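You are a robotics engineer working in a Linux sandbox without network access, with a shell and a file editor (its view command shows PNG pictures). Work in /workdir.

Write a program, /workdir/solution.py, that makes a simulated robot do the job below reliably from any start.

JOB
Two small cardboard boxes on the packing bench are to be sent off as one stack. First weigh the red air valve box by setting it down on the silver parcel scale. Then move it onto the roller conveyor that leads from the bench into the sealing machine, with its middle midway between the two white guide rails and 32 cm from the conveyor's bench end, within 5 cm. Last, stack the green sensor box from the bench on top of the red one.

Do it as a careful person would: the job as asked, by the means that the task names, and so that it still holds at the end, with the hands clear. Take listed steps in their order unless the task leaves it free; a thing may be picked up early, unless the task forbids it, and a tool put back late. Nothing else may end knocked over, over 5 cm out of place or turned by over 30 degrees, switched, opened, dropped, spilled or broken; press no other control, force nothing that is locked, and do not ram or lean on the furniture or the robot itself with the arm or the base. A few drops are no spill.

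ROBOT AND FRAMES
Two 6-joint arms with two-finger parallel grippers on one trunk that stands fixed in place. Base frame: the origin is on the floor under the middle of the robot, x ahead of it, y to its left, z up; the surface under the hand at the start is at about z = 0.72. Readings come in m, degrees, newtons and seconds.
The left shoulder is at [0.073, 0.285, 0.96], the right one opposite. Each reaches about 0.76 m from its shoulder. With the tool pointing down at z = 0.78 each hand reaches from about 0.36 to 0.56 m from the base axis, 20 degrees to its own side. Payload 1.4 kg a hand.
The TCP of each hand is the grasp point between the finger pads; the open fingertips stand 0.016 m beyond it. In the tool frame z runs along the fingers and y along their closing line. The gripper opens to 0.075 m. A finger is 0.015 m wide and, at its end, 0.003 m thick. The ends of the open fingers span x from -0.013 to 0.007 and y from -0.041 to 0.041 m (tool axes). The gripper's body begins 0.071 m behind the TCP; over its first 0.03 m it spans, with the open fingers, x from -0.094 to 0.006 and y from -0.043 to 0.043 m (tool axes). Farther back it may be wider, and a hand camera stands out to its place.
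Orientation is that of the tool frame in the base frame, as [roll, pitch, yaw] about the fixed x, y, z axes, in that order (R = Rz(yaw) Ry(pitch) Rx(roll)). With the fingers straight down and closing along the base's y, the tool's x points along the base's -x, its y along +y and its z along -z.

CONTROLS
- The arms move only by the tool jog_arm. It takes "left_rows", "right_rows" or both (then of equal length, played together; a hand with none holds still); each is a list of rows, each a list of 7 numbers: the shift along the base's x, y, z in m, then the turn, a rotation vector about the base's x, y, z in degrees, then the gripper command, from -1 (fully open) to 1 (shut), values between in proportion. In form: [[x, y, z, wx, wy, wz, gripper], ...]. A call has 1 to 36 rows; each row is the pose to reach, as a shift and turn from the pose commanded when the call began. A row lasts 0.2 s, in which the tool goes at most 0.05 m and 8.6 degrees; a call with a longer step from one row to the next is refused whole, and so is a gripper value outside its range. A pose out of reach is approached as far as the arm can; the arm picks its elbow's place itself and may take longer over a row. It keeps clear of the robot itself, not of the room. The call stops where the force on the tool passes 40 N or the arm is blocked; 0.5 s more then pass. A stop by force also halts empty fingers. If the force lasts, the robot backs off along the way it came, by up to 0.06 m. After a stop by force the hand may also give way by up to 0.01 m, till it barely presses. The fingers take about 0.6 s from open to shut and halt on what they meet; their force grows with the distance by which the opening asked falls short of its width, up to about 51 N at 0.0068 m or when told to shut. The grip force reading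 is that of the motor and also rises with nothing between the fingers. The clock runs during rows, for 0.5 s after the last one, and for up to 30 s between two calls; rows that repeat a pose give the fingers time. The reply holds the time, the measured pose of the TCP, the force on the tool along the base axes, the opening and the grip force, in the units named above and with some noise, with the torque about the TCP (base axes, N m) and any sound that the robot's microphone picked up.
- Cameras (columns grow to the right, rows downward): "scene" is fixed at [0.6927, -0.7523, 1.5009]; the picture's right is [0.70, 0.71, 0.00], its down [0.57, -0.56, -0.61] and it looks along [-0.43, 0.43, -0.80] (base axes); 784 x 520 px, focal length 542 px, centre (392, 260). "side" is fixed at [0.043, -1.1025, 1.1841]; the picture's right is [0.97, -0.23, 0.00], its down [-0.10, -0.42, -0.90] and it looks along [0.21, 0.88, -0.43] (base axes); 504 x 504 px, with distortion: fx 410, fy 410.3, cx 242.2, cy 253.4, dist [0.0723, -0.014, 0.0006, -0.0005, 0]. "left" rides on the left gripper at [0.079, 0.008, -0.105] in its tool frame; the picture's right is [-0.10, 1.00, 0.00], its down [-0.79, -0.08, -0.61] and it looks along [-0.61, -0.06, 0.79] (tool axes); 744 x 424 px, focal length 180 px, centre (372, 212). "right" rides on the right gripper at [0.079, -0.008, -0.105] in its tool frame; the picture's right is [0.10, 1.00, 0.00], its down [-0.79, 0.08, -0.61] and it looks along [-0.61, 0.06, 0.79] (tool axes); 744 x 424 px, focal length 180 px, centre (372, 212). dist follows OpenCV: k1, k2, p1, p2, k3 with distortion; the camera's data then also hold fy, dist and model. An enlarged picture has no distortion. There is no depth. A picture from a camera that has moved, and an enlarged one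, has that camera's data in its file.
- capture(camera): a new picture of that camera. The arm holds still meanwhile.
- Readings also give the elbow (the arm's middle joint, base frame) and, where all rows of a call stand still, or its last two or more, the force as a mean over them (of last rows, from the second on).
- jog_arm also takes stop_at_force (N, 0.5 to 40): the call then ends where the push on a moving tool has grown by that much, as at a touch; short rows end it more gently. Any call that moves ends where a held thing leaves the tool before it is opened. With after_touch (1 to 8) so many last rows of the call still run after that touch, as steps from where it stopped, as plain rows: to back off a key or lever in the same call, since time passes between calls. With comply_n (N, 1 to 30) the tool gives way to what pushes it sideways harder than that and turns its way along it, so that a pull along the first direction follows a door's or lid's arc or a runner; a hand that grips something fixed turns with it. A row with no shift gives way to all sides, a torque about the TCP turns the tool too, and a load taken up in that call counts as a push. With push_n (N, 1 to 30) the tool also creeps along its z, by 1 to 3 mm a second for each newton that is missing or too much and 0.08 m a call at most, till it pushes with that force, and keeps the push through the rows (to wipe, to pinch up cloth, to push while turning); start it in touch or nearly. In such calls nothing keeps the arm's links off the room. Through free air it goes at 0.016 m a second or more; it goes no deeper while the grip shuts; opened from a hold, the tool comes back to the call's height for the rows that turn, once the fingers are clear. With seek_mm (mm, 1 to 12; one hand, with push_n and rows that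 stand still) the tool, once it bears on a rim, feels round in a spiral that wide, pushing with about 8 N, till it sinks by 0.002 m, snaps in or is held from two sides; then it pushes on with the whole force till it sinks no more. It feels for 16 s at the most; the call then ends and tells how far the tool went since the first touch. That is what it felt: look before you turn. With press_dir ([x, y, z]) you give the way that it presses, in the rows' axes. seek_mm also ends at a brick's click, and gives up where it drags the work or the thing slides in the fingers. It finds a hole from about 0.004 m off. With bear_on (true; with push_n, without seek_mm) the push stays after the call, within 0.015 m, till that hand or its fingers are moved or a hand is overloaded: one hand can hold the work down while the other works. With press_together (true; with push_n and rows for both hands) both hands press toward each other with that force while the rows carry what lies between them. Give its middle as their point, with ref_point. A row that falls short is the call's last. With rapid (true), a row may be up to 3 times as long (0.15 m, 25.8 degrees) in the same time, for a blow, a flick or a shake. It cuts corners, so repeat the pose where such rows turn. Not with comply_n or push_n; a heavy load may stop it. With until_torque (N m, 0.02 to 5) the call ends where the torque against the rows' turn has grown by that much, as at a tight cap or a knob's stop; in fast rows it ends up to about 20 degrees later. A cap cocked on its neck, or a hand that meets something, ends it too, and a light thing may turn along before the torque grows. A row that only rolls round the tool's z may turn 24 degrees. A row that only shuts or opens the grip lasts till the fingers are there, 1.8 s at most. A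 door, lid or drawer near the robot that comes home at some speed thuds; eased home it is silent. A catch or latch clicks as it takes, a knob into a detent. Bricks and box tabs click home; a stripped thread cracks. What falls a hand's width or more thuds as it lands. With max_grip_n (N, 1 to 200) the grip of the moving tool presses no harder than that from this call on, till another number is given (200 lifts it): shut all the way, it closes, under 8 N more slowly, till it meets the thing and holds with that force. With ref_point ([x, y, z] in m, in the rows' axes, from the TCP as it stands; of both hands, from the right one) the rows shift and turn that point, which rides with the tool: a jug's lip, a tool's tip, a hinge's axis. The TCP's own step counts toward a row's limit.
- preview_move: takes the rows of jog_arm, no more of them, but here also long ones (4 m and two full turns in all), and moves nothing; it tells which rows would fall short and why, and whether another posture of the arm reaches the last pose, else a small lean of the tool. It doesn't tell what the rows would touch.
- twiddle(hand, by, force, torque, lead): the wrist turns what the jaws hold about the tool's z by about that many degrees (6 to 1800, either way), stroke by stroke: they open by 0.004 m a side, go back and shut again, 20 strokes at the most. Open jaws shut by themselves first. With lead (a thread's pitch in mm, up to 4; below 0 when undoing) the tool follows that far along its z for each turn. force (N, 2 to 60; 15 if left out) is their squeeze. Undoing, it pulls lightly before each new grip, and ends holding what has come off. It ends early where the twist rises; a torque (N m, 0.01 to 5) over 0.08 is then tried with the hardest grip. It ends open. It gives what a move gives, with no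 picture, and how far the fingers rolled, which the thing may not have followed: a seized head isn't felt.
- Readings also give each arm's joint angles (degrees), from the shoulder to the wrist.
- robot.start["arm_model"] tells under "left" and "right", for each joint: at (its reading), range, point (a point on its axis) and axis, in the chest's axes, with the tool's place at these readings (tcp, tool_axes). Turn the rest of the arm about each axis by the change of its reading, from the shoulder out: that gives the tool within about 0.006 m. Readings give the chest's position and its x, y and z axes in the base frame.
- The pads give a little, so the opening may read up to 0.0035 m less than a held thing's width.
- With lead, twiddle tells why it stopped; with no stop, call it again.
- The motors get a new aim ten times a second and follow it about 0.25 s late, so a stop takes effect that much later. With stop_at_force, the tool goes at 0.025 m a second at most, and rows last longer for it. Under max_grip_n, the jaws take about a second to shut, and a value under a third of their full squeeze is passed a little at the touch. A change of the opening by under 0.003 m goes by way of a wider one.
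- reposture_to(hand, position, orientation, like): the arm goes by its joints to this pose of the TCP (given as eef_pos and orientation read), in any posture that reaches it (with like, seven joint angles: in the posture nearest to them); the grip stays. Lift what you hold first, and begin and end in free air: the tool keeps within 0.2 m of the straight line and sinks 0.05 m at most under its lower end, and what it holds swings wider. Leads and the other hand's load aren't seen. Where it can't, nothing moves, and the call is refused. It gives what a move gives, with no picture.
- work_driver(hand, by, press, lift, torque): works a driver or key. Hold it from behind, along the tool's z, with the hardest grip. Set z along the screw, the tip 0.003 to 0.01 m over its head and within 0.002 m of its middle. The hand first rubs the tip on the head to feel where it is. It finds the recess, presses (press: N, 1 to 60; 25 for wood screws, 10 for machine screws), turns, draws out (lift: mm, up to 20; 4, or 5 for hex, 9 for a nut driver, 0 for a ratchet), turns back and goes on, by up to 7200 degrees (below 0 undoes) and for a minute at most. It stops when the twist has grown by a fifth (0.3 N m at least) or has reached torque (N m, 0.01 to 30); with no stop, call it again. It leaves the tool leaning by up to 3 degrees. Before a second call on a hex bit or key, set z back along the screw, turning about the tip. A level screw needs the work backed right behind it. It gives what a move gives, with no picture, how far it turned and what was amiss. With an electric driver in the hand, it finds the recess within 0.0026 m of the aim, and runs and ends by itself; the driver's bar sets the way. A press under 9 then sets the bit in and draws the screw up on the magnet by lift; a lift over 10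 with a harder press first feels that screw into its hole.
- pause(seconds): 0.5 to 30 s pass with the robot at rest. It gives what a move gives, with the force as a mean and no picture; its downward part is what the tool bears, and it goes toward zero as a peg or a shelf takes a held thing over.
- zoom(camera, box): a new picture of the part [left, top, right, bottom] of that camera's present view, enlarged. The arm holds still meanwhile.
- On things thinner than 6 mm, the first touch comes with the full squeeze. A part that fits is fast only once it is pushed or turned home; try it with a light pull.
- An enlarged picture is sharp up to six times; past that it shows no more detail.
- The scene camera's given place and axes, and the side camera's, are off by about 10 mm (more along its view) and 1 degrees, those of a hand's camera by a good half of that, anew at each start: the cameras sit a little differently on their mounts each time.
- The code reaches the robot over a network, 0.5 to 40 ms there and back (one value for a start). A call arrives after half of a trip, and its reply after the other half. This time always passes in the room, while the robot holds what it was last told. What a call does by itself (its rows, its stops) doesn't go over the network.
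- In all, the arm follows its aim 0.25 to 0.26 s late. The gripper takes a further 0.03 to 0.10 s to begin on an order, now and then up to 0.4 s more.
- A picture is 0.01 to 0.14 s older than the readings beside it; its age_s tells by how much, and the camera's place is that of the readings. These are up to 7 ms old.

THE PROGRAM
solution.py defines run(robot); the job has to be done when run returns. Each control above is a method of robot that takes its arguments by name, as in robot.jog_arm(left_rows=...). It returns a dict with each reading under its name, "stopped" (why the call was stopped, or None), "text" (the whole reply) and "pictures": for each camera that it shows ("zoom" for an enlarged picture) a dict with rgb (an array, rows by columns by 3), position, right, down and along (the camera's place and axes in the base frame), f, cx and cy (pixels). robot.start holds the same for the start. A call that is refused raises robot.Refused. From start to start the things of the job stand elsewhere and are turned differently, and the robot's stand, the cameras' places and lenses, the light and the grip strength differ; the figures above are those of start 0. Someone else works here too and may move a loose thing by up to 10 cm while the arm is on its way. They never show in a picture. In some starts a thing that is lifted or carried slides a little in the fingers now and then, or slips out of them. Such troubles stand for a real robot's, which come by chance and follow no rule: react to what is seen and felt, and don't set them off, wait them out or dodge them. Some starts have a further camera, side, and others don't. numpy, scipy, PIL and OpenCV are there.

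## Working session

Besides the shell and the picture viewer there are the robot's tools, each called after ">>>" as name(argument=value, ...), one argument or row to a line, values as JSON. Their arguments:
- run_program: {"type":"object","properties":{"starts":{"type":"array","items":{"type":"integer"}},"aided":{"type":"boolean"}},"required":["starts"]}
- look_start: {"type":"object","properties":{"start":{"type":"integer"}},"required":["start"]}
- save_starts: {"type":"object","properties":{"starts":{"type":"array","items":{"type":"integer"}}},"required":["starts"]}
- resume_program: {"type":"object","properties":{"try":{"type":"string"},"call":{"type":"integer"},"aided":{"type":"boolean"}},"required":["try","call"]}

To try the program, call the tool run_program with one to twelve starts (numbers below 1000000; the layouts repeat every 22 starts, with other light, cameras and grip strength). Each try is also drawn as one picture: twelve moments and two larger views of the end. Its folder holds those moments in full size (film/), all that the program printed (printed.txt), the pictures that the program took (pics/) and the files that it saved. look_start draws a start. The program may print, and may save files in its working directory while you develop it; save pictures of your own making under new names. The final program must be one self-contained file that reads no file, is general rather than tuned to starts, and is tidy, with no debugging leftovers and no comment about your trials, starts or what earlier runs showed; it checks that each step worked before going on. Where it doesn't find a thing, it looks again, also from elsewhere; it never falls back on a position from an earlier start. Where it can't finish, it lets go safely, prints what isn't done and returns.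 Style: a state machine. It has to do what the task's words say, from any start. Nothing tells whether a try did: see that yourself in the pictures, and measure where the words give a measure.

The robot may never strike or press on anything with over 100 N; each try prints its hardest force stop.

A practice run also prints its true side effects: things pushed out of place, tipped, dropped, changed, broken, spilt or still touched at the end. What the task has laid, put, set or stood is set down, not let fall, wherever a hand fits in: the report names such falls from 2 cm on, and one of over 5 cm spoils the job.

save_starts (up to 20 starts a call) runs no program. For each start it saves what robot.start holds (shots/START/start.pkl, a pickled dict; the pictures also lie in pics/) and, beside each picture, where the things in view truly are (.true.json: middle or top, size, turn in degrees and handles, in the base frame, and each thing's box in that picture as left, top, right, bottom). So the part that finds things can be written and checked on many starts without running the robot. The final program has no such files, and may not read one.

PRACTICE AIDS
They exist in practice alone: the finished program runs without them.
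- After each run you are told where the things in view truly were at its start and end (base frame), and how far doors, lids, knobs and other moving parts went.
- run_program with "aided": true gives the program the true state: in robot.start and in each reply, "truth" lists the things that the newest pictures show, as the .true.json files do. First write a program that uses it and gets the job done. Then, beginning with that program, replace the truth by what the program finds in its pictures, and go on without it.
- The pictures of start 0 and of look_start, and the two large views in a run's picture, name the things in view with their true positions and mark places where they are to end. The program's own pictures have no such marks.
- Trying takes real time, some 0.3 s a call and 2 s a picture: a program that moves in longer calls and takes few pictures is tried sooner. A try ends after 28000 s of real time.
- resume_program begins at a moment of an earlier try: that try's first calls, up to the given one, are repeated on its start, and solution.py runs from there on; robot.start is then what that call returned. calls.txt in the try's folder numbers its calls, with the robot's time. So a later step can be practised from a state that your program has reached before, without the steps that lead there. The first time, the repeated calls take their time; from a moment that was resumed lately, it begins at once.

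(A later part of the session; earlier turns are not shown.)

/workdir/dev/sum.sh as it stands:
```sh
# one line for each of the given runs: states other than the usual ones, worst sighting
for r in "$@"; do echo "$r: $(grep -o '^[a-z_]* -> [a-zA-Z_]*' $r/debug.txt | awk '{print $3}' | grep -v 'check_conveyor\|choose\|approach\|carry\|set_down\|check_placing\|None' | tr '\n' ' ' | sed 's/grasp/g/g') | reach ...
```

```bash
cd /workdir; ls; wc -l src/*; sh dev/sum.sh runs/020_* | head -80
```

```text
dev
pics
runs
shots
solution.py
src
src_v1
start0
  124 src/a_geometry.py
  186 src/b_view.py
  192 src/c_box.py
   81 src/d_scale.py
  110 src/e_conveyor.py
   47 src/f_fingers.py
   79 src/g_linkage.py
  149 src/h_arm.py
  213 src/i_planning.py
  150 src/j_world.py
  516 src/k_job.py
 1847 total
runs/020_start24: g g g draw_nearer g finish  | reach: 1 | confirm: 0.31 0.33 0.24 0.4 0.42 0.49 
runs/020_start31: g g draw_nearer draw_nearer draw_nearer g finish  | reach: 0 | confirm: 0.87 0.45 0.99 
runs/020_start37: g g draw_nearer g finish  | reach: 0 | confirm: 0.84 0.38 0.98 
runs/020_start39: g g g look_again search g finish  | reach: 0 | confirm: 0.92 0.34 0.99 
runs/020_start41: g g g finish  | reach: 0 | confirm: 0.97 0.67 0.98 
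```

```bash
cd /workdir; cat src/k_job.py
```

```text
# ------------------------------------------------------------------------------- state machine

WORK_AREA, WORK_RADIUS = np.array([0.35, -0.15, BENCH_Z]), 0.62
SURE, LIKELY = 0.7, 0.45        # qualities of a sighting
HOVER, CLOSE = 0.095, 0.045     # heights of the hand above a grasp
CARRY = 0.042                   # height of a held box above its place
AWKWARD = 3.0                   # the cost of a grasp above which sliding the box is thought of
MAX_STEPS = 150


def name_of(thing):
    return getattr(thing, "name", thing)


class Job:
    """Each state is a method that does one step, checks it, and returns the next state."""

    def __init__(self, robot):
        self.robot, self.world = robot, World()
        self.arms = [Arm(robot, "right", 0), Arm(robot, "left", 30)]
        self.box = self.destination = None
        self.hold = None        # the planned pose of the tool in the box's frame
        self.held = None        # while the box is in the hand, its pose in the tool's frame
        self.drag = None        # the planned way to slide the box
        self.lost = None        # a thing that has gone missing, and its last pose
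        self.last_stop = HOME   # where the hand was when a move last failed
        self.conveyor_checked = False
        self.second_looks = 0   # taken from beside the place for the box in the hand
        self.visits = Counter()

    def run(self):
        state = self.search
        for _ in range(MAX_STEPS):
            self.visits[state.__name__] += 1
            try:
                state = state()
            except (Blocked, self.robot.Refused) as trouble:
                print(f"{state.__name__}: {trouble}")
                state = self.recover
            if state is None:
                return
        self.give_up()

    # States

    def search(self):
        """Looks for whatever is missing, from more and more places."""
        world = self.world
        best = {thing: NOT_SEEN for thing, pose in world.poses.items() if pose is None}
        for camera, view in self.viewpoints():
            for thing in [thing for thing in best if world.poses[thing] is None]:
                bench = best["scale"].pose if "scale" in best else world.poses["scale"]
                best[thing] = best_of([best[thing], self.find(thing, camera, view, bench)])
                if best[thing].quality > (LIKELY if thing == "conveyor" else SURE):
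                    world.poses[thing] = world.settled(thing, best[thing].pose)
            if all(pose is not None for pose in world.poses.values()):
                break
        for thing, sighting in best.items():
            if sighting.quality < LIKELY:
                print(f"The {name_of(thing)} is nowhere to be seen.")
                return self.give_up
            world.poses[thing] = world.settled(thing, sighting.pose)
        if self.held is not None:
            return self.carry
        return self.choose if self.conveyor_checked else self.check_conveyor

    def look_again(self):
        """Looks for a thing that has just gone missing around its last place."""
        thing, last = self.lost
        view = self.survey(last.p)
        sighting = self.find_near(thing, view, last.p, 0.25)
        if sighting.quality < SURE:
            return self.search
        self.note(thing, sighting.pose, view)
        return self.choose if self.held is None else self.carry

    def check_conveyor(self):
        """Measures the conveyor with a hand camera, which sees both rails."""
        world, rough, best = self.world, self.world.poses["conveyor"], NOT_SEEN
        for along, length in ((-0.15, 0.2), (-0.05, 0.1), (-0.25, 0.28)):
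            spot = rough.apply(along * X)
            arm = self.use(min(self.arms, key=lambda arm: flat_distance(arm.linkage.base, spot)))
            away = flat_distance(arm.linkage.base, spot) - length
            self.travel(arm.stretched(heading(spot - arm.linkage.base), np.clip(away, 0.24, 0.4), 0.96))
            view = arm.look()
            sighting = refine_conveyor(view, rough)
            if sighting.quality > max(best.quality, 0.55):
                pose = arm.learn(sighting.pose, view)
                pose = pose.turned(turn(Z * np.clip(wrap(rough.yaw - pose.yaw), -4, 4)), arm.reading.p)
                best = Sighting(Pose.level(*pose.p[:2], ROLLER_Z, pose.yaw), sighting.quality)
            if best.quality > SURE:
                break
        if best is not NOT_SEEN:
            world.poses["conveyor"] = best.pose
            shift = (best.pose.p - rough.p) * [1, 1, 0]
            for thing in (RED, GREEN, "scale") if np.linalg.norm(shift) < 0.045 else ():
                world.poses[thing] = world.poses[thing].shifted(shift)
        elif self.visits["check_conveyor"] == 1:
            world.poses["conveyor"] = None
            return self.search
        self.conveyor_checked = True
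        return self.choose

    def choose(self):
        """Decides which box is to go where next."""
        world = self.world
        for box in (RED, GREEN):
            world.note_clear_place(box)
        if not world.weighed:
            self.box, self.destination = RED, "scale"
        elif world.red_on_goal() and world.green_on_red():
            return self.finish
        elif world.red_on_goal():
            self.box, self.destination = GREEN, RED
        elif flat_distance(world.poses[GREEN].p, world.goal) < 0.1:
            self.box, self.destination = GREEN, "bench"
        else:
            self.box, self.destination = RED, "conveyor"
        return self.approach

    def approach(self):
        """Brings a hand above the box, until the box is seen where the plan expects it."""
        world, box = self.world, self.box
        expected, obstacles = world.poses[box], world.obstacles(box)
        targets = world.targets(self.arms, box, self.destination)
        pick = plan_pick(self.arms, box, expected, targets, obstacles)
        if pick.cost > AWKWARD and self.visits["draw_nearer"] < 5:
            shifts, costs = world.shifts(self.arms, box, targets)
            self.drag = plan_drag(self.arms, box, expected, shifts, costs, obstacles)
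            if self.drag.cost < pick.cost:
                return self.after_look(self.survey(expected.p), self.draw_nearer)
        if not np.isfinite(pick.cost):
            return self.after_look(self.survey(expected.p), self.give_up)
        self.hold, arm = pick.hold, self.use(pick.arm)
        self.travel(arm.within_reach(raised(expected @ self.hold, HOVER)))
        return self.after_look(arm.look(), self.grasp)

    def draw_nearer(self):
        """Hooks a box that cannot be gripped where it lies, and slides it to a better place."""
        world, box, arm = self.world, self.box, self.use(self.drag.arm)
        hook, stroke = self.drag.hook, self.drag.shift / np.ceil(np.linalg.norm(self.drag.shift) / 0.04)
        arm.set_grip(1, max_grip_n=GRIP_FORCE)
        self.travel(arm.within_reach(hook.shifted(world.poses[box].p + 0.055 * Z)))
        for above in (0.04, 0.02):
            arm.follow([arm.within_reach(hook.shifted(world.poses[box].p + above * Z), 0.001)], 0.01, 0.004)
            if not self.is_in_place(box, arm.look()):
                break
        else:
            start = world.poses[box].p
            arm.lower(arm.within_reach(hook.shifted(start - 0.008 * Z), 0.001))
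            for _ in range(6):
                arm.follow([arm.pose.shifted(stroke)], 0.007, 0.03)
                world.poses[box] = world.poses[box].shifted(stroke * 0.8)
                follows = self.is_in_place(box, arm.look())
                if not follows or np.linalg.norm(start + self.drag.shift - world.poses[box].p) < 0.025:
                    break
        arm.follow([arm.within_reach(arm.pose.shifted(0.07 * Z))], 0.015)
        arm.set_grip(-1)
        return self.after_look(self.survey(world.poses[box].p), self.choose)

    def grasp(self):
        """Lowers the open fingers around the box, shuts them, and lifts it."""
        world, box, arm = self.world, self.box, self.arm
        for height, step in ((CLOSE, 0.015), (0.0, 0.006)):
            tool = raised(world.poses[box] @ self.hold, height)
            arm.follow([arm.within_reach(tool, 0.001)], step, 0.0025)
            if not self.is_in_place(box, arm.look()):
                self.withdraw()
                return self.after_look(arm.look(), self.choose)
        arm.set_grip(1, max_grip_n=GRIP_FORCE)
        if not self.is_gripping():
            raise Blocked(f"the fingers missed the {box.name}")
        self.held = arm.pose.inverse() @ world.poses[box]
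        self.held.p[1], self.second_looks = 0, 0
        self.withdraw()
        self.sight_held(arm.look())
        return self.carry if self.is_held_well() else self.regrip

    def regrip(self):
        """Puts a box that has slid in the fingers back down, for a new grip."""
        self.put_down()
        return self.after_look(self.arm.look(), self.choose)

    def carry(self):
        """Takes the box toward its place, and looks at that place from beside it."""
        world, arm = self.world, self.arm
        target, support = self.pick_target()
        if target is None:
            return self.regrip
        if support in ("scale", RED):
            self.travel(self.lookout(target))
            view = arm.look()
            self.sight_held(view)
            if not self.sight(support, view):
                return self.lose(support)
            if support is RED and not world.red_on_goal():
                self.destination = "bench"
        return self.set_down

    def set_down(self):
        """Lowers the box onto its place and lets go."""
        world, box, arm = self.world, self.box, self.arm
        for attempt in range(3):
            target, support = self.pick_target()
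            if target is None:
                return self.regrip
            above = arm.within_reach((target @ self.held.inverse()).shifted(CARRY * Z))
            if attempt and arm.pose.is_near(above, 0.02, 10):
                break
            self.travel(above)
            view = arm.look()
            self.sight_held(view)
            if not self.confirm(support, view) and self.second_looks < 2:
                self.second_looks += 1
                return self.carry
        tool = target @ self.held.inverse()
        arm.follow([arm.within_reach(tool.shifted(0.014 * Z), 0.001)], 0.012, 0.003)
        arm.lower(tool.shifted(-0.005 * Z))
        if not arm.pose.is_near(tool, 0.018, 8):
            raise Blocked(f"the {box.name} did not come down on its place")
        self.let_go()
        return self.check_placing

    def check_placing(self):
        """Sees where the box has come to rest; on the scale it is left time to be weighed."""
        world, box, arm = self.world, self.box, self.arm
        arm.wait(2.0 if self.destination == "scale" else 0.5)
        view = arm.look()
        if not self.sight(box, view):
            return self.lose(box)
        if self.destination == "scale" and world.red_on_scale():
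            print("The red box is weighed.")
            world.weighed = True
        if self.destination == "conveyor" and world.rests_on(RED, world.goal, 0.035):
            world.delivered = world.poses[RED].p - RED.half[2] * Z
        return self.choose

    def recover(self):
        """After a stopped move: finds out whether the box is still in the hand, and backs off."""
        if self.visits["recover"] > 12:
            return self.give_up
        self.arm.wait(1.0)
        if self.held is not None and not self.is_gripping():
            print(f"The {self.box.name} has left the hand.")
            self.world.poses[self.box], self.held = self.arm.pose @ self.held, None
            self.arm.set_grip(-1)
            return self.lose(self.box)
        if self.held is None:
            self.arm.set_grip(-1)
        is_stuck = self.arm.pose.is_near(self.last_stop, 0.01, 3)
        self.last_stop = self.arm.pose
        if is_stuck and self.held is None:
            self.arm.unwind()
        elif self.arm.pose.p[2] < BENCH_Z + HOVER:
            self.withdraw()
        if any(pose is None for pose in self.world.poses.values()):
            return self.search
        return self.choose if self.held is None else self.carry

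    def finish(self):
        """Makes sure that the stack stands as it should, and takes the hands away."""
        world, view = self.world, self.arm.look()
        for box in (GREEN, RED):
            if not self.sight(box, view) and self.visits["finish"] == 1:
                return self.lose(box)
        if not (world.red_on_goal() and world.green_on_red(0.02)):
            return self.choose
        self.park(self.arm)
        print("Done: the red box is weighed and lies on the conveyor, with the green box on top.")
        return None

    def give_up(self):
        """Sets down what the hand holds, takes the hand away and tells what is not done."""
        world, arm = self.world, self.arm
        try:
            if self.held is not None:
                self.put_down()
            arm.set_grip(-1)
            self.park(arm)
        except (Blocked, self.robot.Refused) as trouble:
            print(f"give_up: {trouble}")
        delivered = all(world.poses[thing] is not None for thing in (RED, "conveyor")) and world.red_on_goal()
        stacked = delivered and world.poses[GREEN] is not None and world.green_on_red()
        steps = {"weighing the red box": world.weighed, "setting it on the conveyor": delivered,
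                 "stacking the green box on it": stacked}
        print("Not done:", "; ".join(step for step, done in steps.items() if not done) or "the last check")
        return None

    def after_look(self, view, state):
        """That state, if a view shows the box where it is expected; else the state that sees to it."""
        expected = self.world.poses[self.box]
        if not self.sight(self.box, view):
            return self.lose(self.box)
        return state if self.world.poses[self.box].is_near(expected, 0.02, 12) else self.choose

    def lose(self, thing):
        self.lost, self.world.poses[thing] = (thing, self.world.poses[thing]), None
        return self.look_again

    # Looking

    def viewpoints(self):
        """Views from the fixed cameras, again with the arms out of their way, then from the hands."""
        fixed = [camera for camera in ("scene", "side") if camera in self.robot.start["pictures"]]
        for again in (False, True):
            for camera in fixed:
                yield camera, View(self.robot.capture(camera=camera)["pictures"][camera])
            yield self.arm.hand, self.hand_view()
            if not again and self.held is None:
                for arm in self.arms:
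                    self.park(arm)
        for arm in self.arms if self.held is None else [self.arm]:
            for direction in (0, -45, -85, 35) if arm.hand == "right" else (0, -40, 35):
                self.use(arm)
                self.travel(arm.stretched(direction if direction > -80 else -75, 0.3, 0.96))
                yield arm.hand, self.hand_view()

    def survey(self, place):
        """A hand's view of a place from above and from the shoulder's side."""
        if self.held is None:
            self.use(min(self.arms, key=lambda arm: flat_distance(arm.linkage.base, place)
                         + 0.08 * arm.is_parked))
        arm, away = self.arm, place - self.arm.linkage.base
        length = np.hypot(*away[:2]) - 0.06
        self.travel(arm.within_reach(arm.stretched(heading(away), max(length, 0.22), 0.89,
                                                   np.interp(length, (0.4, 0.6), (0, 35)))))
        return self.hand_view()

    def hand_view(self):
        view = self.arm.look()
        if self.held is not None:
            view.hide((self.arm.pose @ self.held).apply(self.box.corners))
        return view

    def find(self, thing, camera, view, bench):
        """The best sighting of a thing anywhere in a view, checked enlarged if it is doubtful."""
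        if thing == "conveyor":
            return NOT_SEEN if bench is None else find_conveyor(view, WORK_AREA - 0.1 * Y, 0.55, bench.p)
        sighting = self.find_near(thing, view, WORK_AREA, WORK_RADIUS)
        if 0.2 < sighting.quality <= SURE:
            middle = view.project(sighting.pose.p)
            half = (0.17 if thing == "scale" else 0.11) * view.f / view.depth(sighting.pose.p)
            box = np.clip([middle - half, middle + half], 0, view.size).astype(int).ravel().tolist()
            zoom = View(self.robot.zoom(camera=camera, box=box)["pictures"]["zoom"], like=view)
            sighting = self.find_near(thing, zoom, sighting.pose.p, 0.05)
        return sighting

    def find_near(self, thing, view, near, within):
        if thing == "scale":
            return find_scale(view, near, within)
        finder = BoxFinder(thing, view)
        floor = self.world.floor(thing, near) if within < 0.3 else BENCH_Z
        upright = finder.propped(finder.search(floor, near, within))
        if upright.quality > SURE:
            return upright
        fallen = finder.search(floor, near, within, FALLEN)
        return fallen if fallen.quality > upright.quality + 0.15 else upright

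    def sight(self, thing, view):
        """Finds a thing again in a hand's view, at or near its last place; tells whether it did."""
        world, last = self.world, self.world.poses[thing]
        if thing is RED and self.held is None and world.green_on_red(0.05):
            view.hide(world.poses[GREEN].apply(GREEN.corners))
        if thing == "scale":
            sighting = refine_scale(view, last)
        else:
            finder = BoxFinder(thing, view)
            sighting = finder.propped(finder.refine(last))
        if sighting.quality < SURE:
            other = self.find_near(thing, view, last.p, 0.16)
            if other.quality > max(sighting.quality, LIKELY) and (
                    other.quality > 0.6 or other.pose.is_near(last, 0.04, 30)):
                sighting = other
        if sighting.quality > LIKELY:
            self.note(thing, sighting.pose, view)
        return sighting.quality > LIKELY

    def is_in_place(self, box, view):
        expected = self.world.poses[box]
        return self.sight(box, view) and self.world.poses[box].is_near(expected, 0.02, 15)

    def note(self, thing, pose, view):
        """Keeps the pose in which a hand's view shows a thing at rest."""
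        if thing == "scale":
            self.world.poses[thing] = self.world.settled(thing, self.arm.learn(pose, view))
        else:
            self.world.poses[thing] = self.arm.learn(pose, view, self.world.settled(thing, pose).p[2])

    def sight_held(self, view):
        """Finds the box between the fingers, and hides it from what else is sought in the view."""
        if not self.is_gripping():
            raise Blocked("the hand is empty")
        tool = self.arm.pose
        sighting = BoxFinder(self.box, view).in_hand(tool, tool @ self.held)
        if sighting.quality > 0.35:
            self.held = tool.inverse() @ sighting.pose
        view.hide((tool @ self.held).apply(self.box.corners))

    def confirm(self, support, view):
        """Refines the pose of a support from above it; tells whether it is still there."""
        if support == "bench":
            return True
        last = self.world.poses[support]
        if support == "conveyor":
            sighting, point = refine_conveyor(view, last, roughly=False), GOAL
        elif support == "scale":
            sighting, point = refine_scale(view, last), PAN
        else:
            sighting, point = BoxFinder(RED, view).refine(last), np.zeros(3)
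        shift = (sighting.pose.apply(point) - last.apply(point)) * [1, 1, 0]
        agrees = sighting.quality > 0.35 and np.linalg.norm(shift) < 0.022
        if agrees and support is RED:
            self.world.poses[RED] = self.arm.learn(sighting.pose, view, last.p[2])
        elif agrees:
            self.world.poses[support] = last.shifted(shift)
        return agrees or support == "conveyor"

    def is_gripping(self):
        if self.held is None:
            return 0.035 < self.arm.opening < 0.068
        return abs(self.arm.opening - self.box.size[np.abs(self.held.R[1]).argmax()]) < 0.007

    def is_held_well(self):
        """Whether the pads still lie on the box's sides."""
        pads = self.held.inverse().apply(0.004 * Z)
        return np.all(np.abs(pads) < self.box.half)

    # Moving

    def use(self, arm):
        """Makes an arm the working one, with the other out of its way."""
        for other in self.arms:
            if other is not arm:
                self.park(other)
        self.arm = arm
        return arm

    def park(self, arm):
        if not arm.is_parked:
            self.travel(arm.parking, arm)

    def load(self):
        """Points of the hand and of what it holds, in the tool's frame."""
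        if self.held is None:
            return HAND if self.arm.grip < 0 else SHUT_HAND
        return np.vstack([HAND, self.held.apply(outline(self.box))])

    def travel(self, end, arm=None):
        """Swings the hand to a pose, over the known things; a box is carried low, in case it slips."""
        arm = arm or self.arm
        start, obstacles = arm.pose, self.world.obstacles(self.box if self.held else None)
        lowest, margin = (min, 0.025) if self.held else (max, 0.015)
        for lift in np.arange(0, 0.15, 0.01):
            height = lowest(start.p[2], end.p[2]) + lift
            first, last = (arm.within_reach(pose.shifted((height - pose.p[2]) * Z))
                           for pose in (start, end))
            path = arm.sweep(first, last)
            sagging = Pose.stack([first, *path]).shifted(-margin * Z)
            if (clearance(sagging, self.load(), obstacles).min() > 0.015
                    and sagging.apply(self.load())[..., 2].min() > BENCH_Z):
                break
        arm.follow([first, *path, end], 0.03 if self.held else 0.04)

    def withdraw(self):
        """Lifts the hand clear of the box, or the box clear of what it lay on."""
        arm, tool = self.arm, self.arm.pose
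        if self.held is None:
            path = [raised(tool, CLOSE), raised(tool, HOVER)]
        else:
            path = [tool.shifted(CARRY * Z)]
        arm.follow([arm.within_reach(pose, 0.001) for pose in path], 0.015)

    def put_down(self):
        """Lowers the box onto what is under it, level if the hand can hold it so, and lets go."""
        world, box, arm = self.world, self.box, self.arm
        pose = arm.pose @ self.held
        level = world.settled(box, pose) @ self.held.inverse()
        if np.isfinite(effort(arm, Pose.stack([level]), world.obstacles(box))[0]):
            arm.follow([Pose(arm.pose.p, level.R)], 0.015)
            pose = arm.pose @ self.held
        drop = pose.apply(box.corners)[:, 2].min() - world.floor(box, pose.p)
        arm.lower(arm.pose.shifted(-(drop + 0.005) * Z))
        self.let_go()

    def let_go(self):
        self.world.poses[self.box], self.held = self.arm.pose @ self.held, None
        self.arm.set_grip(-1)
        self.withdraw()

    def pick_target(self):
        """The best place for the box as it is held now, and what that place is on."""
        world, box = self.world, self.box
        targets = world.targets(self.arms, box, self.destination).both_ways()
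        costs = placing_costs(self.arm, Pose.stack([self.held.inverse()]), targets, world.obstacles(box))[:, 0]
        tools = targets.poses @ self.held.inverse()
        costs += self.arm.way_cost(tools) + np.minimum(np.linalg.norm(tools.p - self.arm.pose.p, axis=1), 0.1)
        if not np.isfinite(costs).any():
            return None, None
        target = targets.poses[costs.argmin()]
        return target, "bench" if abs(target.p[2] - box.height(target.R) / 2 - BENCH_Z) < 1e-6 else self.destination

    def lookout(self, target):
        """A pose from which the place for the held box shows beside that box."""
        arm, tool = self.arm, target @ self.held.inverse()
        aside = 0.15 if self.destination == "scale" else 0.11
        options = [arm.within_reach(tool.shifted(CARRY * Z + side * aside * target.R[:, 1]))
                   for side in (-1, 1)]
        return min(options, key=lambda pose: flat_distance(pose.p, arm.reading.p)
                   + flat_distance(pose.p, arm.linkage.base) / 2 + (
            clearance(Pose.stack([pose]), self.load(), self.world.obstacles(self.box))[0] < 0.02
            or arm.spare(pose) < 0))


def run(robot):
    Job(robot).run()
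```

```bash
cd /workdir; cat src/a_geometry.py src/h_arm.py src/g_linkage.py
```

```text
"""Weigh the red box, set it on the conveyor and stack the green box on it.

The program is a state machine (class Job).  Fixed cameras give a first idea of where things
are; every grasp and every placing is then aimed with the camera of the hand that does it.
Lengths are in metres and angles in degrees, in the base frame unless said otherwise.
"""
import itertools
from collections import Counter
from dataclasses import dataclass

import cv2
import numpy as np
from scipy import ndimage
from scipy.spatial.transform import Rotation

X, Y, Z = np.eye(3)
BENCH_Z = 0.722


# ------------------------------------------------------------------------------------ geometry

def unit(v):
    return np.asarray(v, float) / np.linalg.norm(v)


def turn(rotvec):
    """Rotation matrices of rotation vectors in degrees."""
    matrices = Rotation.from_rotvec(np.reshape(rotvec, (-1, 3)), degrees=True).as_matrix()
    return matrices.reshape(np.shape(rotvec) + (3,))


def rotated(R, v):
    return (R @ v[..., None])[..., 0]


def rotvec(R):
    return Rotation.from_matrix(R).as_rotvec(degrees=True)


def angle_between(a, b):
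    return np.degrees(np.arccos(np.clip(unit(a) @ unit(b), -1, 1)))


def shortest_turn(a, b):
    """The smallest rotation that takes direction a to direction b."""
    axis = np.cross(a, b)
    if np.linalg.norm(axis) < 1e-9:
        return np.eye(3)
    return turn(unit(axis) * angle_between(a, b))


def heading(v):
    v = np.asarray(v)
    return np.degrees(np.arctan2(v[..., 1], v[..., 0]))


def wrap(angle, period=360.0):
    return (angle + period / 2) % period - period / 2


def flat_distance(a, b):
    return float(np.hypot(a[0] - b[0], a[1] - b[1]))


class Pose:
    """A place p and a rotation R, or arrays of them."""

    def __init__(self, p, R):
        self.p, self.R = np.array(p, float), np.array(R, float)

    @staticmethod
    def level(x, y, z, yaw):
        return Pose([x, y, z], turn(Z * yaw))

    @staticmethod
    def stack(poses):
        return Pose([pose.p for pose in poses], [pose.R for pose in poses])

    def __getitem__(self, index):
        return Pose(self.p[index], self.R[index])

    def __matmul__(self, other):
        return Pose(self.p + rotated(self.R, other.p), self.R @ other.R)

    def inverse(self):
        return Pose(-self.R.T @ self.p, self.R.T)

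    def apply(self, points):
        spread = self.p[..., None, :] if self.p.ndim > 1 else self.p
        return np.asarray(points) @ np.swapaxes(self.R, -1, -2) + spread

    def shifted(self, step):
        return Pose(self.p + step, self.R)

    def turned(self, R, about):
        return Pose(about + R @ (self.p - about), R @ self.R)

    @property
    def yaw(self):
        return heading(self.R[..., 0])

    @property
    def lean(self):
        return angle_between(self.R[:, 2], Z)

    def is_near(self, other, length, angle):
        return (np.linalg.norm(self.p - other.p) < length
                and np.linalg.norm(rotvec(self.R @ other.R.T)) < angle)


HOME = Pose.level(0, 0, 0, 0)
HALF_TURN = Pose.level(0, 0, 0, 180)


def levelling(pose):
    """The smallest rotation that stands one of a pose's axes upright."""
    return shortest_turn(max(np.vstack([pose.R.T, -pose.R.T]), key=lambda axis: axis[2]), Z)


def rectangle(centre, half_a, half_b):
    centre, a, b = (np.asarray(v, float) for v in (centre, half_a, half_b))
    return np.array([centre - a - b, centre + a - b, centre + a + b, centre - a + b])


class Blocked(Exception):
    """A move ended before its last pose."""


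class Arm:
    """One arm with its gripper and its camera.

    The hand hangs a little off its readings.  Its tilt and its sag are learnt from things at rest
    in its pictures, and the poses that this class takes and gives are corrected for them.
    """

    def __init__(self, robot, hand, parking_heading):
        self.robot, self.hand, start = robot, hand, robot.start
        waist, shoulder = start["arm_model"][hand]["point"][:2]
        self.linkage = Linkage(np.add(start["chest position"], [waist[0], waist[1], shoulder[2]]))
        self.parking = self.stretched(parking_heading, 0.22, 0.99)
        self.read(start)
        self.first_joints, self.grip = list(start[hand + "_joint angles"]), -1.0
        self.tilt, self.knows_tilt, self.sag = np.zeros(3), False, 0.0
        self.mount = self.reading.inverse() @ View(start["pictures"][hand]).camera
        self.fingers = Sighting(HOME, 0.0)
        self.missed = []        # poses that the hand has failed to get to

    def read(self, reply):
        angles = Rotation.from_euler("xyz", reply[self.hand + "_orientation"], degrees=True)
        self.reading = Pose(reply[self.hand + "_eef_pos"], angles.as_matrix())
        self.opening = reply[self.hand + "_opening"]
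        self.upward_force = reply[self.hand + "_wrist_force"][2]
        return reply["stopped"]

    def stretched(self, direction, length, z, pitch=0):
        """The pose with the hand that far from the shoulder, its fingers pitched outward."""
        place = self.linkage.base * [1, 1, 0] + turn(Z * direction) @ [length, 0, z]
        return Pose(place, turn(Z * direction) @ turn(-Y * pitch) @ DOWN)

    def facing(self, place):
        return turn(np.multiply.outer(heading(place - self.linkage.base), Z))

    @property
    def pose(self):
        return self.as_true(self.reading)

    @property
    def is_parked(self):
        return self.pose.is_near(self.parking, 0.03, 15)

    def as_true(self, pose):
        return Pose(pose.p - self.sag * Z, turn(self.facing(pose.p) @ self.tilt) @ pose.R)

    def as_read(self, pose):
        return Pose(pose.p + self.sag * Z, turn(-self.facing(pose.p) @ self.tilt) @ pose.R)

    def spare(self, pose):
        return self.linkage.spare(self.as_read(pose))

    def within_reach(self, pose, spare=0.006):
        return self.as_true(self.linkage.within_reach(self.as_read(pose), spare))

    def way_cost(self, poses):
        """A small cost that grows with the turn of the joints on the way to each pose."""
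        turns = self.linkage.solve(poses)[0] - self.linkage.solve(self.reading)[0]
        return np.minimum(np.abs(turns).max(axis=-1), 100) / 300

    def sweep(self, start, end):
        return [self.as_true(pose) for pose in self.linkage.sweep(self.as_read(start), self.as_read(end))]

    def learn(self, seen, view, height=None):
        """Learns from a thing that should lie level, at a height; returns its pose set right."""
        correction, pivot = levelling(seen), self.pose.p
        if np.linalg.norm(rotvec(correction)) > (4.5 if self.knows_tilt else 9):
            return seen
        self.tilt, self.knows_tilt = self.tilt + self.facing(pivot).T @ rotvec(correction), True
        seen = seen.turned(correction, pivot)
        excess = 0.0 if height is None else seen.p[2] - height
        excess *= abs(self.sag + excess) < 0.014
        self.sag += excess
        view.camera = view.camera.turned(correction, pivot).shifted(-excess * Z)
        return seen.shifted(-excess * Z)

    def look(self):
        view = View(self.robot.capture(camera=self.hand)["pictures"][self.hand])
        self.reading = view.camera @ self.mount.inverse()
        if self.fingers.quality < 0.95 and self.opening > FULLY_OPEN - 0.002:
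            view.camera = self.mount
            self.fingers = best_of([self.fingers, fit_fingers(view, self.opening)])
        view.camera = self.pose @ self.fingers.pose.inverse() @ self.mount
        view.doubt = 0.01, 4
        hide_hand(view, self.pose, self.opening)
        return view

    def jog(self, poses, **options):
        here = self.reading
        rows = [[*map(float, pose.p - here.p), *map(float, rotvec(pose.R @ here.R.T)), self.grip]
                for pose in poses]
        return self.read(self.robot.jog_arm(**{self.hand + "_rows": rows}, **options))

    def follow(self, path, step=0.03, within=0.015):
        """Moves through poses by a step for each row, and makes up for the lag of the soft joints."""
        poses = spaced([self.reading] + [self.as_read(pose) for pose in path], step, 200 * step)
        batches = [poses[i:i + 26] for i in range(0, len(poses), 26)]
        for count, batch in enumerate(batches + [poses[-1:]] * 3):
            if count >= len(batches) and self.reading.is_near(poses[-1], within, 1 + 250 * within):
                return
            stopped = self.jog(spaced([self.reading, batch[0]], 0.045, 8) + batch[1:])
            if stopped:
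                raise Blocked(stopped)
            if not self.reading.is_near(batch[-1], 0.07, 15):
                break
        if not self.reading.is_near(poses[-1], within + 0.012, 8):
            self.missed.append(path[-1])
            raise Blocked("the arm fell short")

    def lower(self, pose):
        """Creeps down to a pose, until it is reached or the hand bears on something."""
        free = self.upward_force
        for _ in range(4):
            stopped = self.jog(spaced([self.reading, self.as_read(pose)], 0.004, 1)[:36],
                               stop_at_force=GUARD_FORCE)
            left = self.pose.p[2] - pose.p[2]       # the joints' friction alone may stop a call
            if left < (0.01 if stopped else 0.005) or self.upward_force > free + 8:
                return

    def unwind(self):
        """Goes to the parking pose by the joints, out of a posture that straight moves cannot leave."""
        angles = Rotation.from_matrix(self.parking.R).as_euler("xyz", degrees=True)
        self.read(self.robot.reposture_to(hand=self.hand, position=self.parking.p.tolist(),
                                          orientation=angles.tolist(), like=self.first_joints))

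    def set_grip(self, grip, **options):
        self.grip = float(grip)
        self.jog([self.reading] * 3, **options)

    def wait(self, seconds):
        self.read(self.robot.pause(seconds=seconds))


def spaced(path, length, angle):
    """Evenly spaced poses along a path, at most that length and that angle apart."""
    legs = [(b.p - a.p, rotvec(b.R @ a.R.T)) for a, b in zip(path, path[1:])]
    ends = np.cumsum([0] + [max(np.linalg.norm(shift) / length, np.linalg.norm(spin) / angle, 1e-6)
                            for shift, spin in legs])
    poses = []
    for at in np.linspace(0, ends[-1], int(np.ceil(ends[-1])) + 1)[1:]:
        i = min(np.searchsorted(ends, at), len(legs)) - 1
        share = (at - ends[i]) / (ends[i + 1] - ends[i])
        poses.append(Pose(path[i].p + share * legs[i][0], turn(share * legs[i][1]) @ path[i].R))
    return poses


# ---------------------------------------------------------------------------------------- arms

FULLY_OPEN = 0.075
GRIP_FORCE, GUARD_FORCE = 30, 30
DOWN = np.diag([-1.0, 1.0, -1.0])               # fingers down, closing along y
WRIST_TO_TCP = np.array([0.044, 0.0, 0.1663])   # in tool axes
SHOULDER_OFFSET, UPPER_ARM, FOREARM, WRIST_LINK = 0.02, 0.264, 0.2522, 0.074
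FOREARM_BEND = np.arctan2(0.06, 0.245)
JOINT_LOW = np.array([-140, -80, 0, -84, 8, -110])
JOINT_HIGH = np.array([140, 112, 168, 84, 172, 110])


class Linkage:
    """The kinematics of one arm.  Joint angles count as the right arm's do."""

    def __init__(self, base):
        self.base = np.array(base, float)

    def solve(self, pose):
        """Joint angles for tool poses, and how far the arm is from being stretched."""
        def dot(a, b):
            return np.sum(a * b, axis=-1)

        wrist = pose.p - pose.R @ WRIST_TO_TCP - self.base
        azimuth = np.arctan2(wrist[..., 1], wrist[..., 0])
        out = np.stack([np.cos(azimuth), np.sin(azimuth), 0 * azimuth], axis=-1)
        across = np.cross(Z, out)
        x, z = pose.R[..., 0], pose.R[..., 2]
        lean = np.arctan2(dot(z, out), -z[..., 2])
        r = dot(wrist, out) - WRIST_LINK * np.sin(lean) - SHOULDER_OFFSET
        h = wrist[..., 2] + WRIST_LINK * np.cos(lean)
        span = np.hypot(r, h)
        bend = np.arccos(np.clip(
            (span ** 2 - UPPER_ARM ** 2 - FOREARM ** 2) / (2 * UPPER_ARM * FOREARM), -1, 1))
        shoulder = np.arctan2(r, h) - np.arctan2(FOREARM * np.sin(bend),
                                                 UPPER_ARM + FOREARM * np.cos(bend))
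        elbow = bend + FOREARM_BEND
        inward = -np.cos(lean)[..., None] * out - np.sin(lean)[..., None] * Z
        joints = [azimuth, shoulder, elbow, np.pi - lean - shoulder - elbow,
                  np.arccos(np.clip(dot(z, across), -1, 1)),
                  np.arctan2(dot(np.cross(inward, x), z), dot(inward, x))]
        return np.degrees(np.stack(joints, axis=-1)), UPPER_ARM + FOREARM - span

    def pose(self, joints):
        azimuth, shoulder, elbow, wrist, swing, roll = joints
        upper = turn(Y * shoulder)
        fore = turn(Y * (shoulder + elbow - np.degrees(FOREARM_BEND)))
        hand = turn(Y * (shoulder + elbow + wrist))
        R = hand @ turn(X * (swing - 90)) @ turn(Z * roll)
        p = (SHOULDER_OFFSET * X + UPPER_ARM * upper[:, 2] + FOREARM * fore[:, 2]
             + WRIST_LINK * hand[:, 2] + R @ WRIST_TO_TCP)
        return Pose(self.base, turn(Z * azimuth)) @ Pose(p, R)

    def spare(self, pose):
        """The reach to spare at tool poses; below zero where they cannot be taken."""
        joints, slack = self.solve(pose)
        return np.where(np.all((joints > JOINT_LOW) & (joints < JOINT_HIGH), axis=-1), slack, -1.0)

    def within_reach(self, pose, spare):
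        """The pose, drawn toward the shoulder if it lies too far out, and down if too high."""
        most = np.clip(flat_distance(self.base, pose.p) - 0.3, 0.001, 0.2)
        inward = np.outer(np.arange(0, most, 0.005), unit((self.base - pose.p) * [1, 1, 0]))
        for drop in np.arange(0, max(pose.p[2] - 0.85, 0.001), 0.01):
            options = Pose(pose.p + inward - drop * Z, np.tile(pose.R, (len(inward), 1, 1)))
            feasible = self.spare(options) >= spare
            if feasible.any():
                return options[feasible.argmax()]
        return pose

    def sweep(self, start, end):
        """Poses from start to end by way of the joints, at an evenly changing height."""
        first, last = (self.solve(pose)[0] for pose in (start, end))
        shares = np.linspace(0, 1, 3 + int(np.abs(last - first).max() / 4))[1:-1]
        poses = [self.pose(first + share * (last - first)) for share in shares]
        for pose, share in zip(poses, shares):
            pose.p[2] = start.p[2] + share * (end.p[2] - start.p[2])
        return [self.within_reach(pose, 0.002) for pose in poses] + [end]
```

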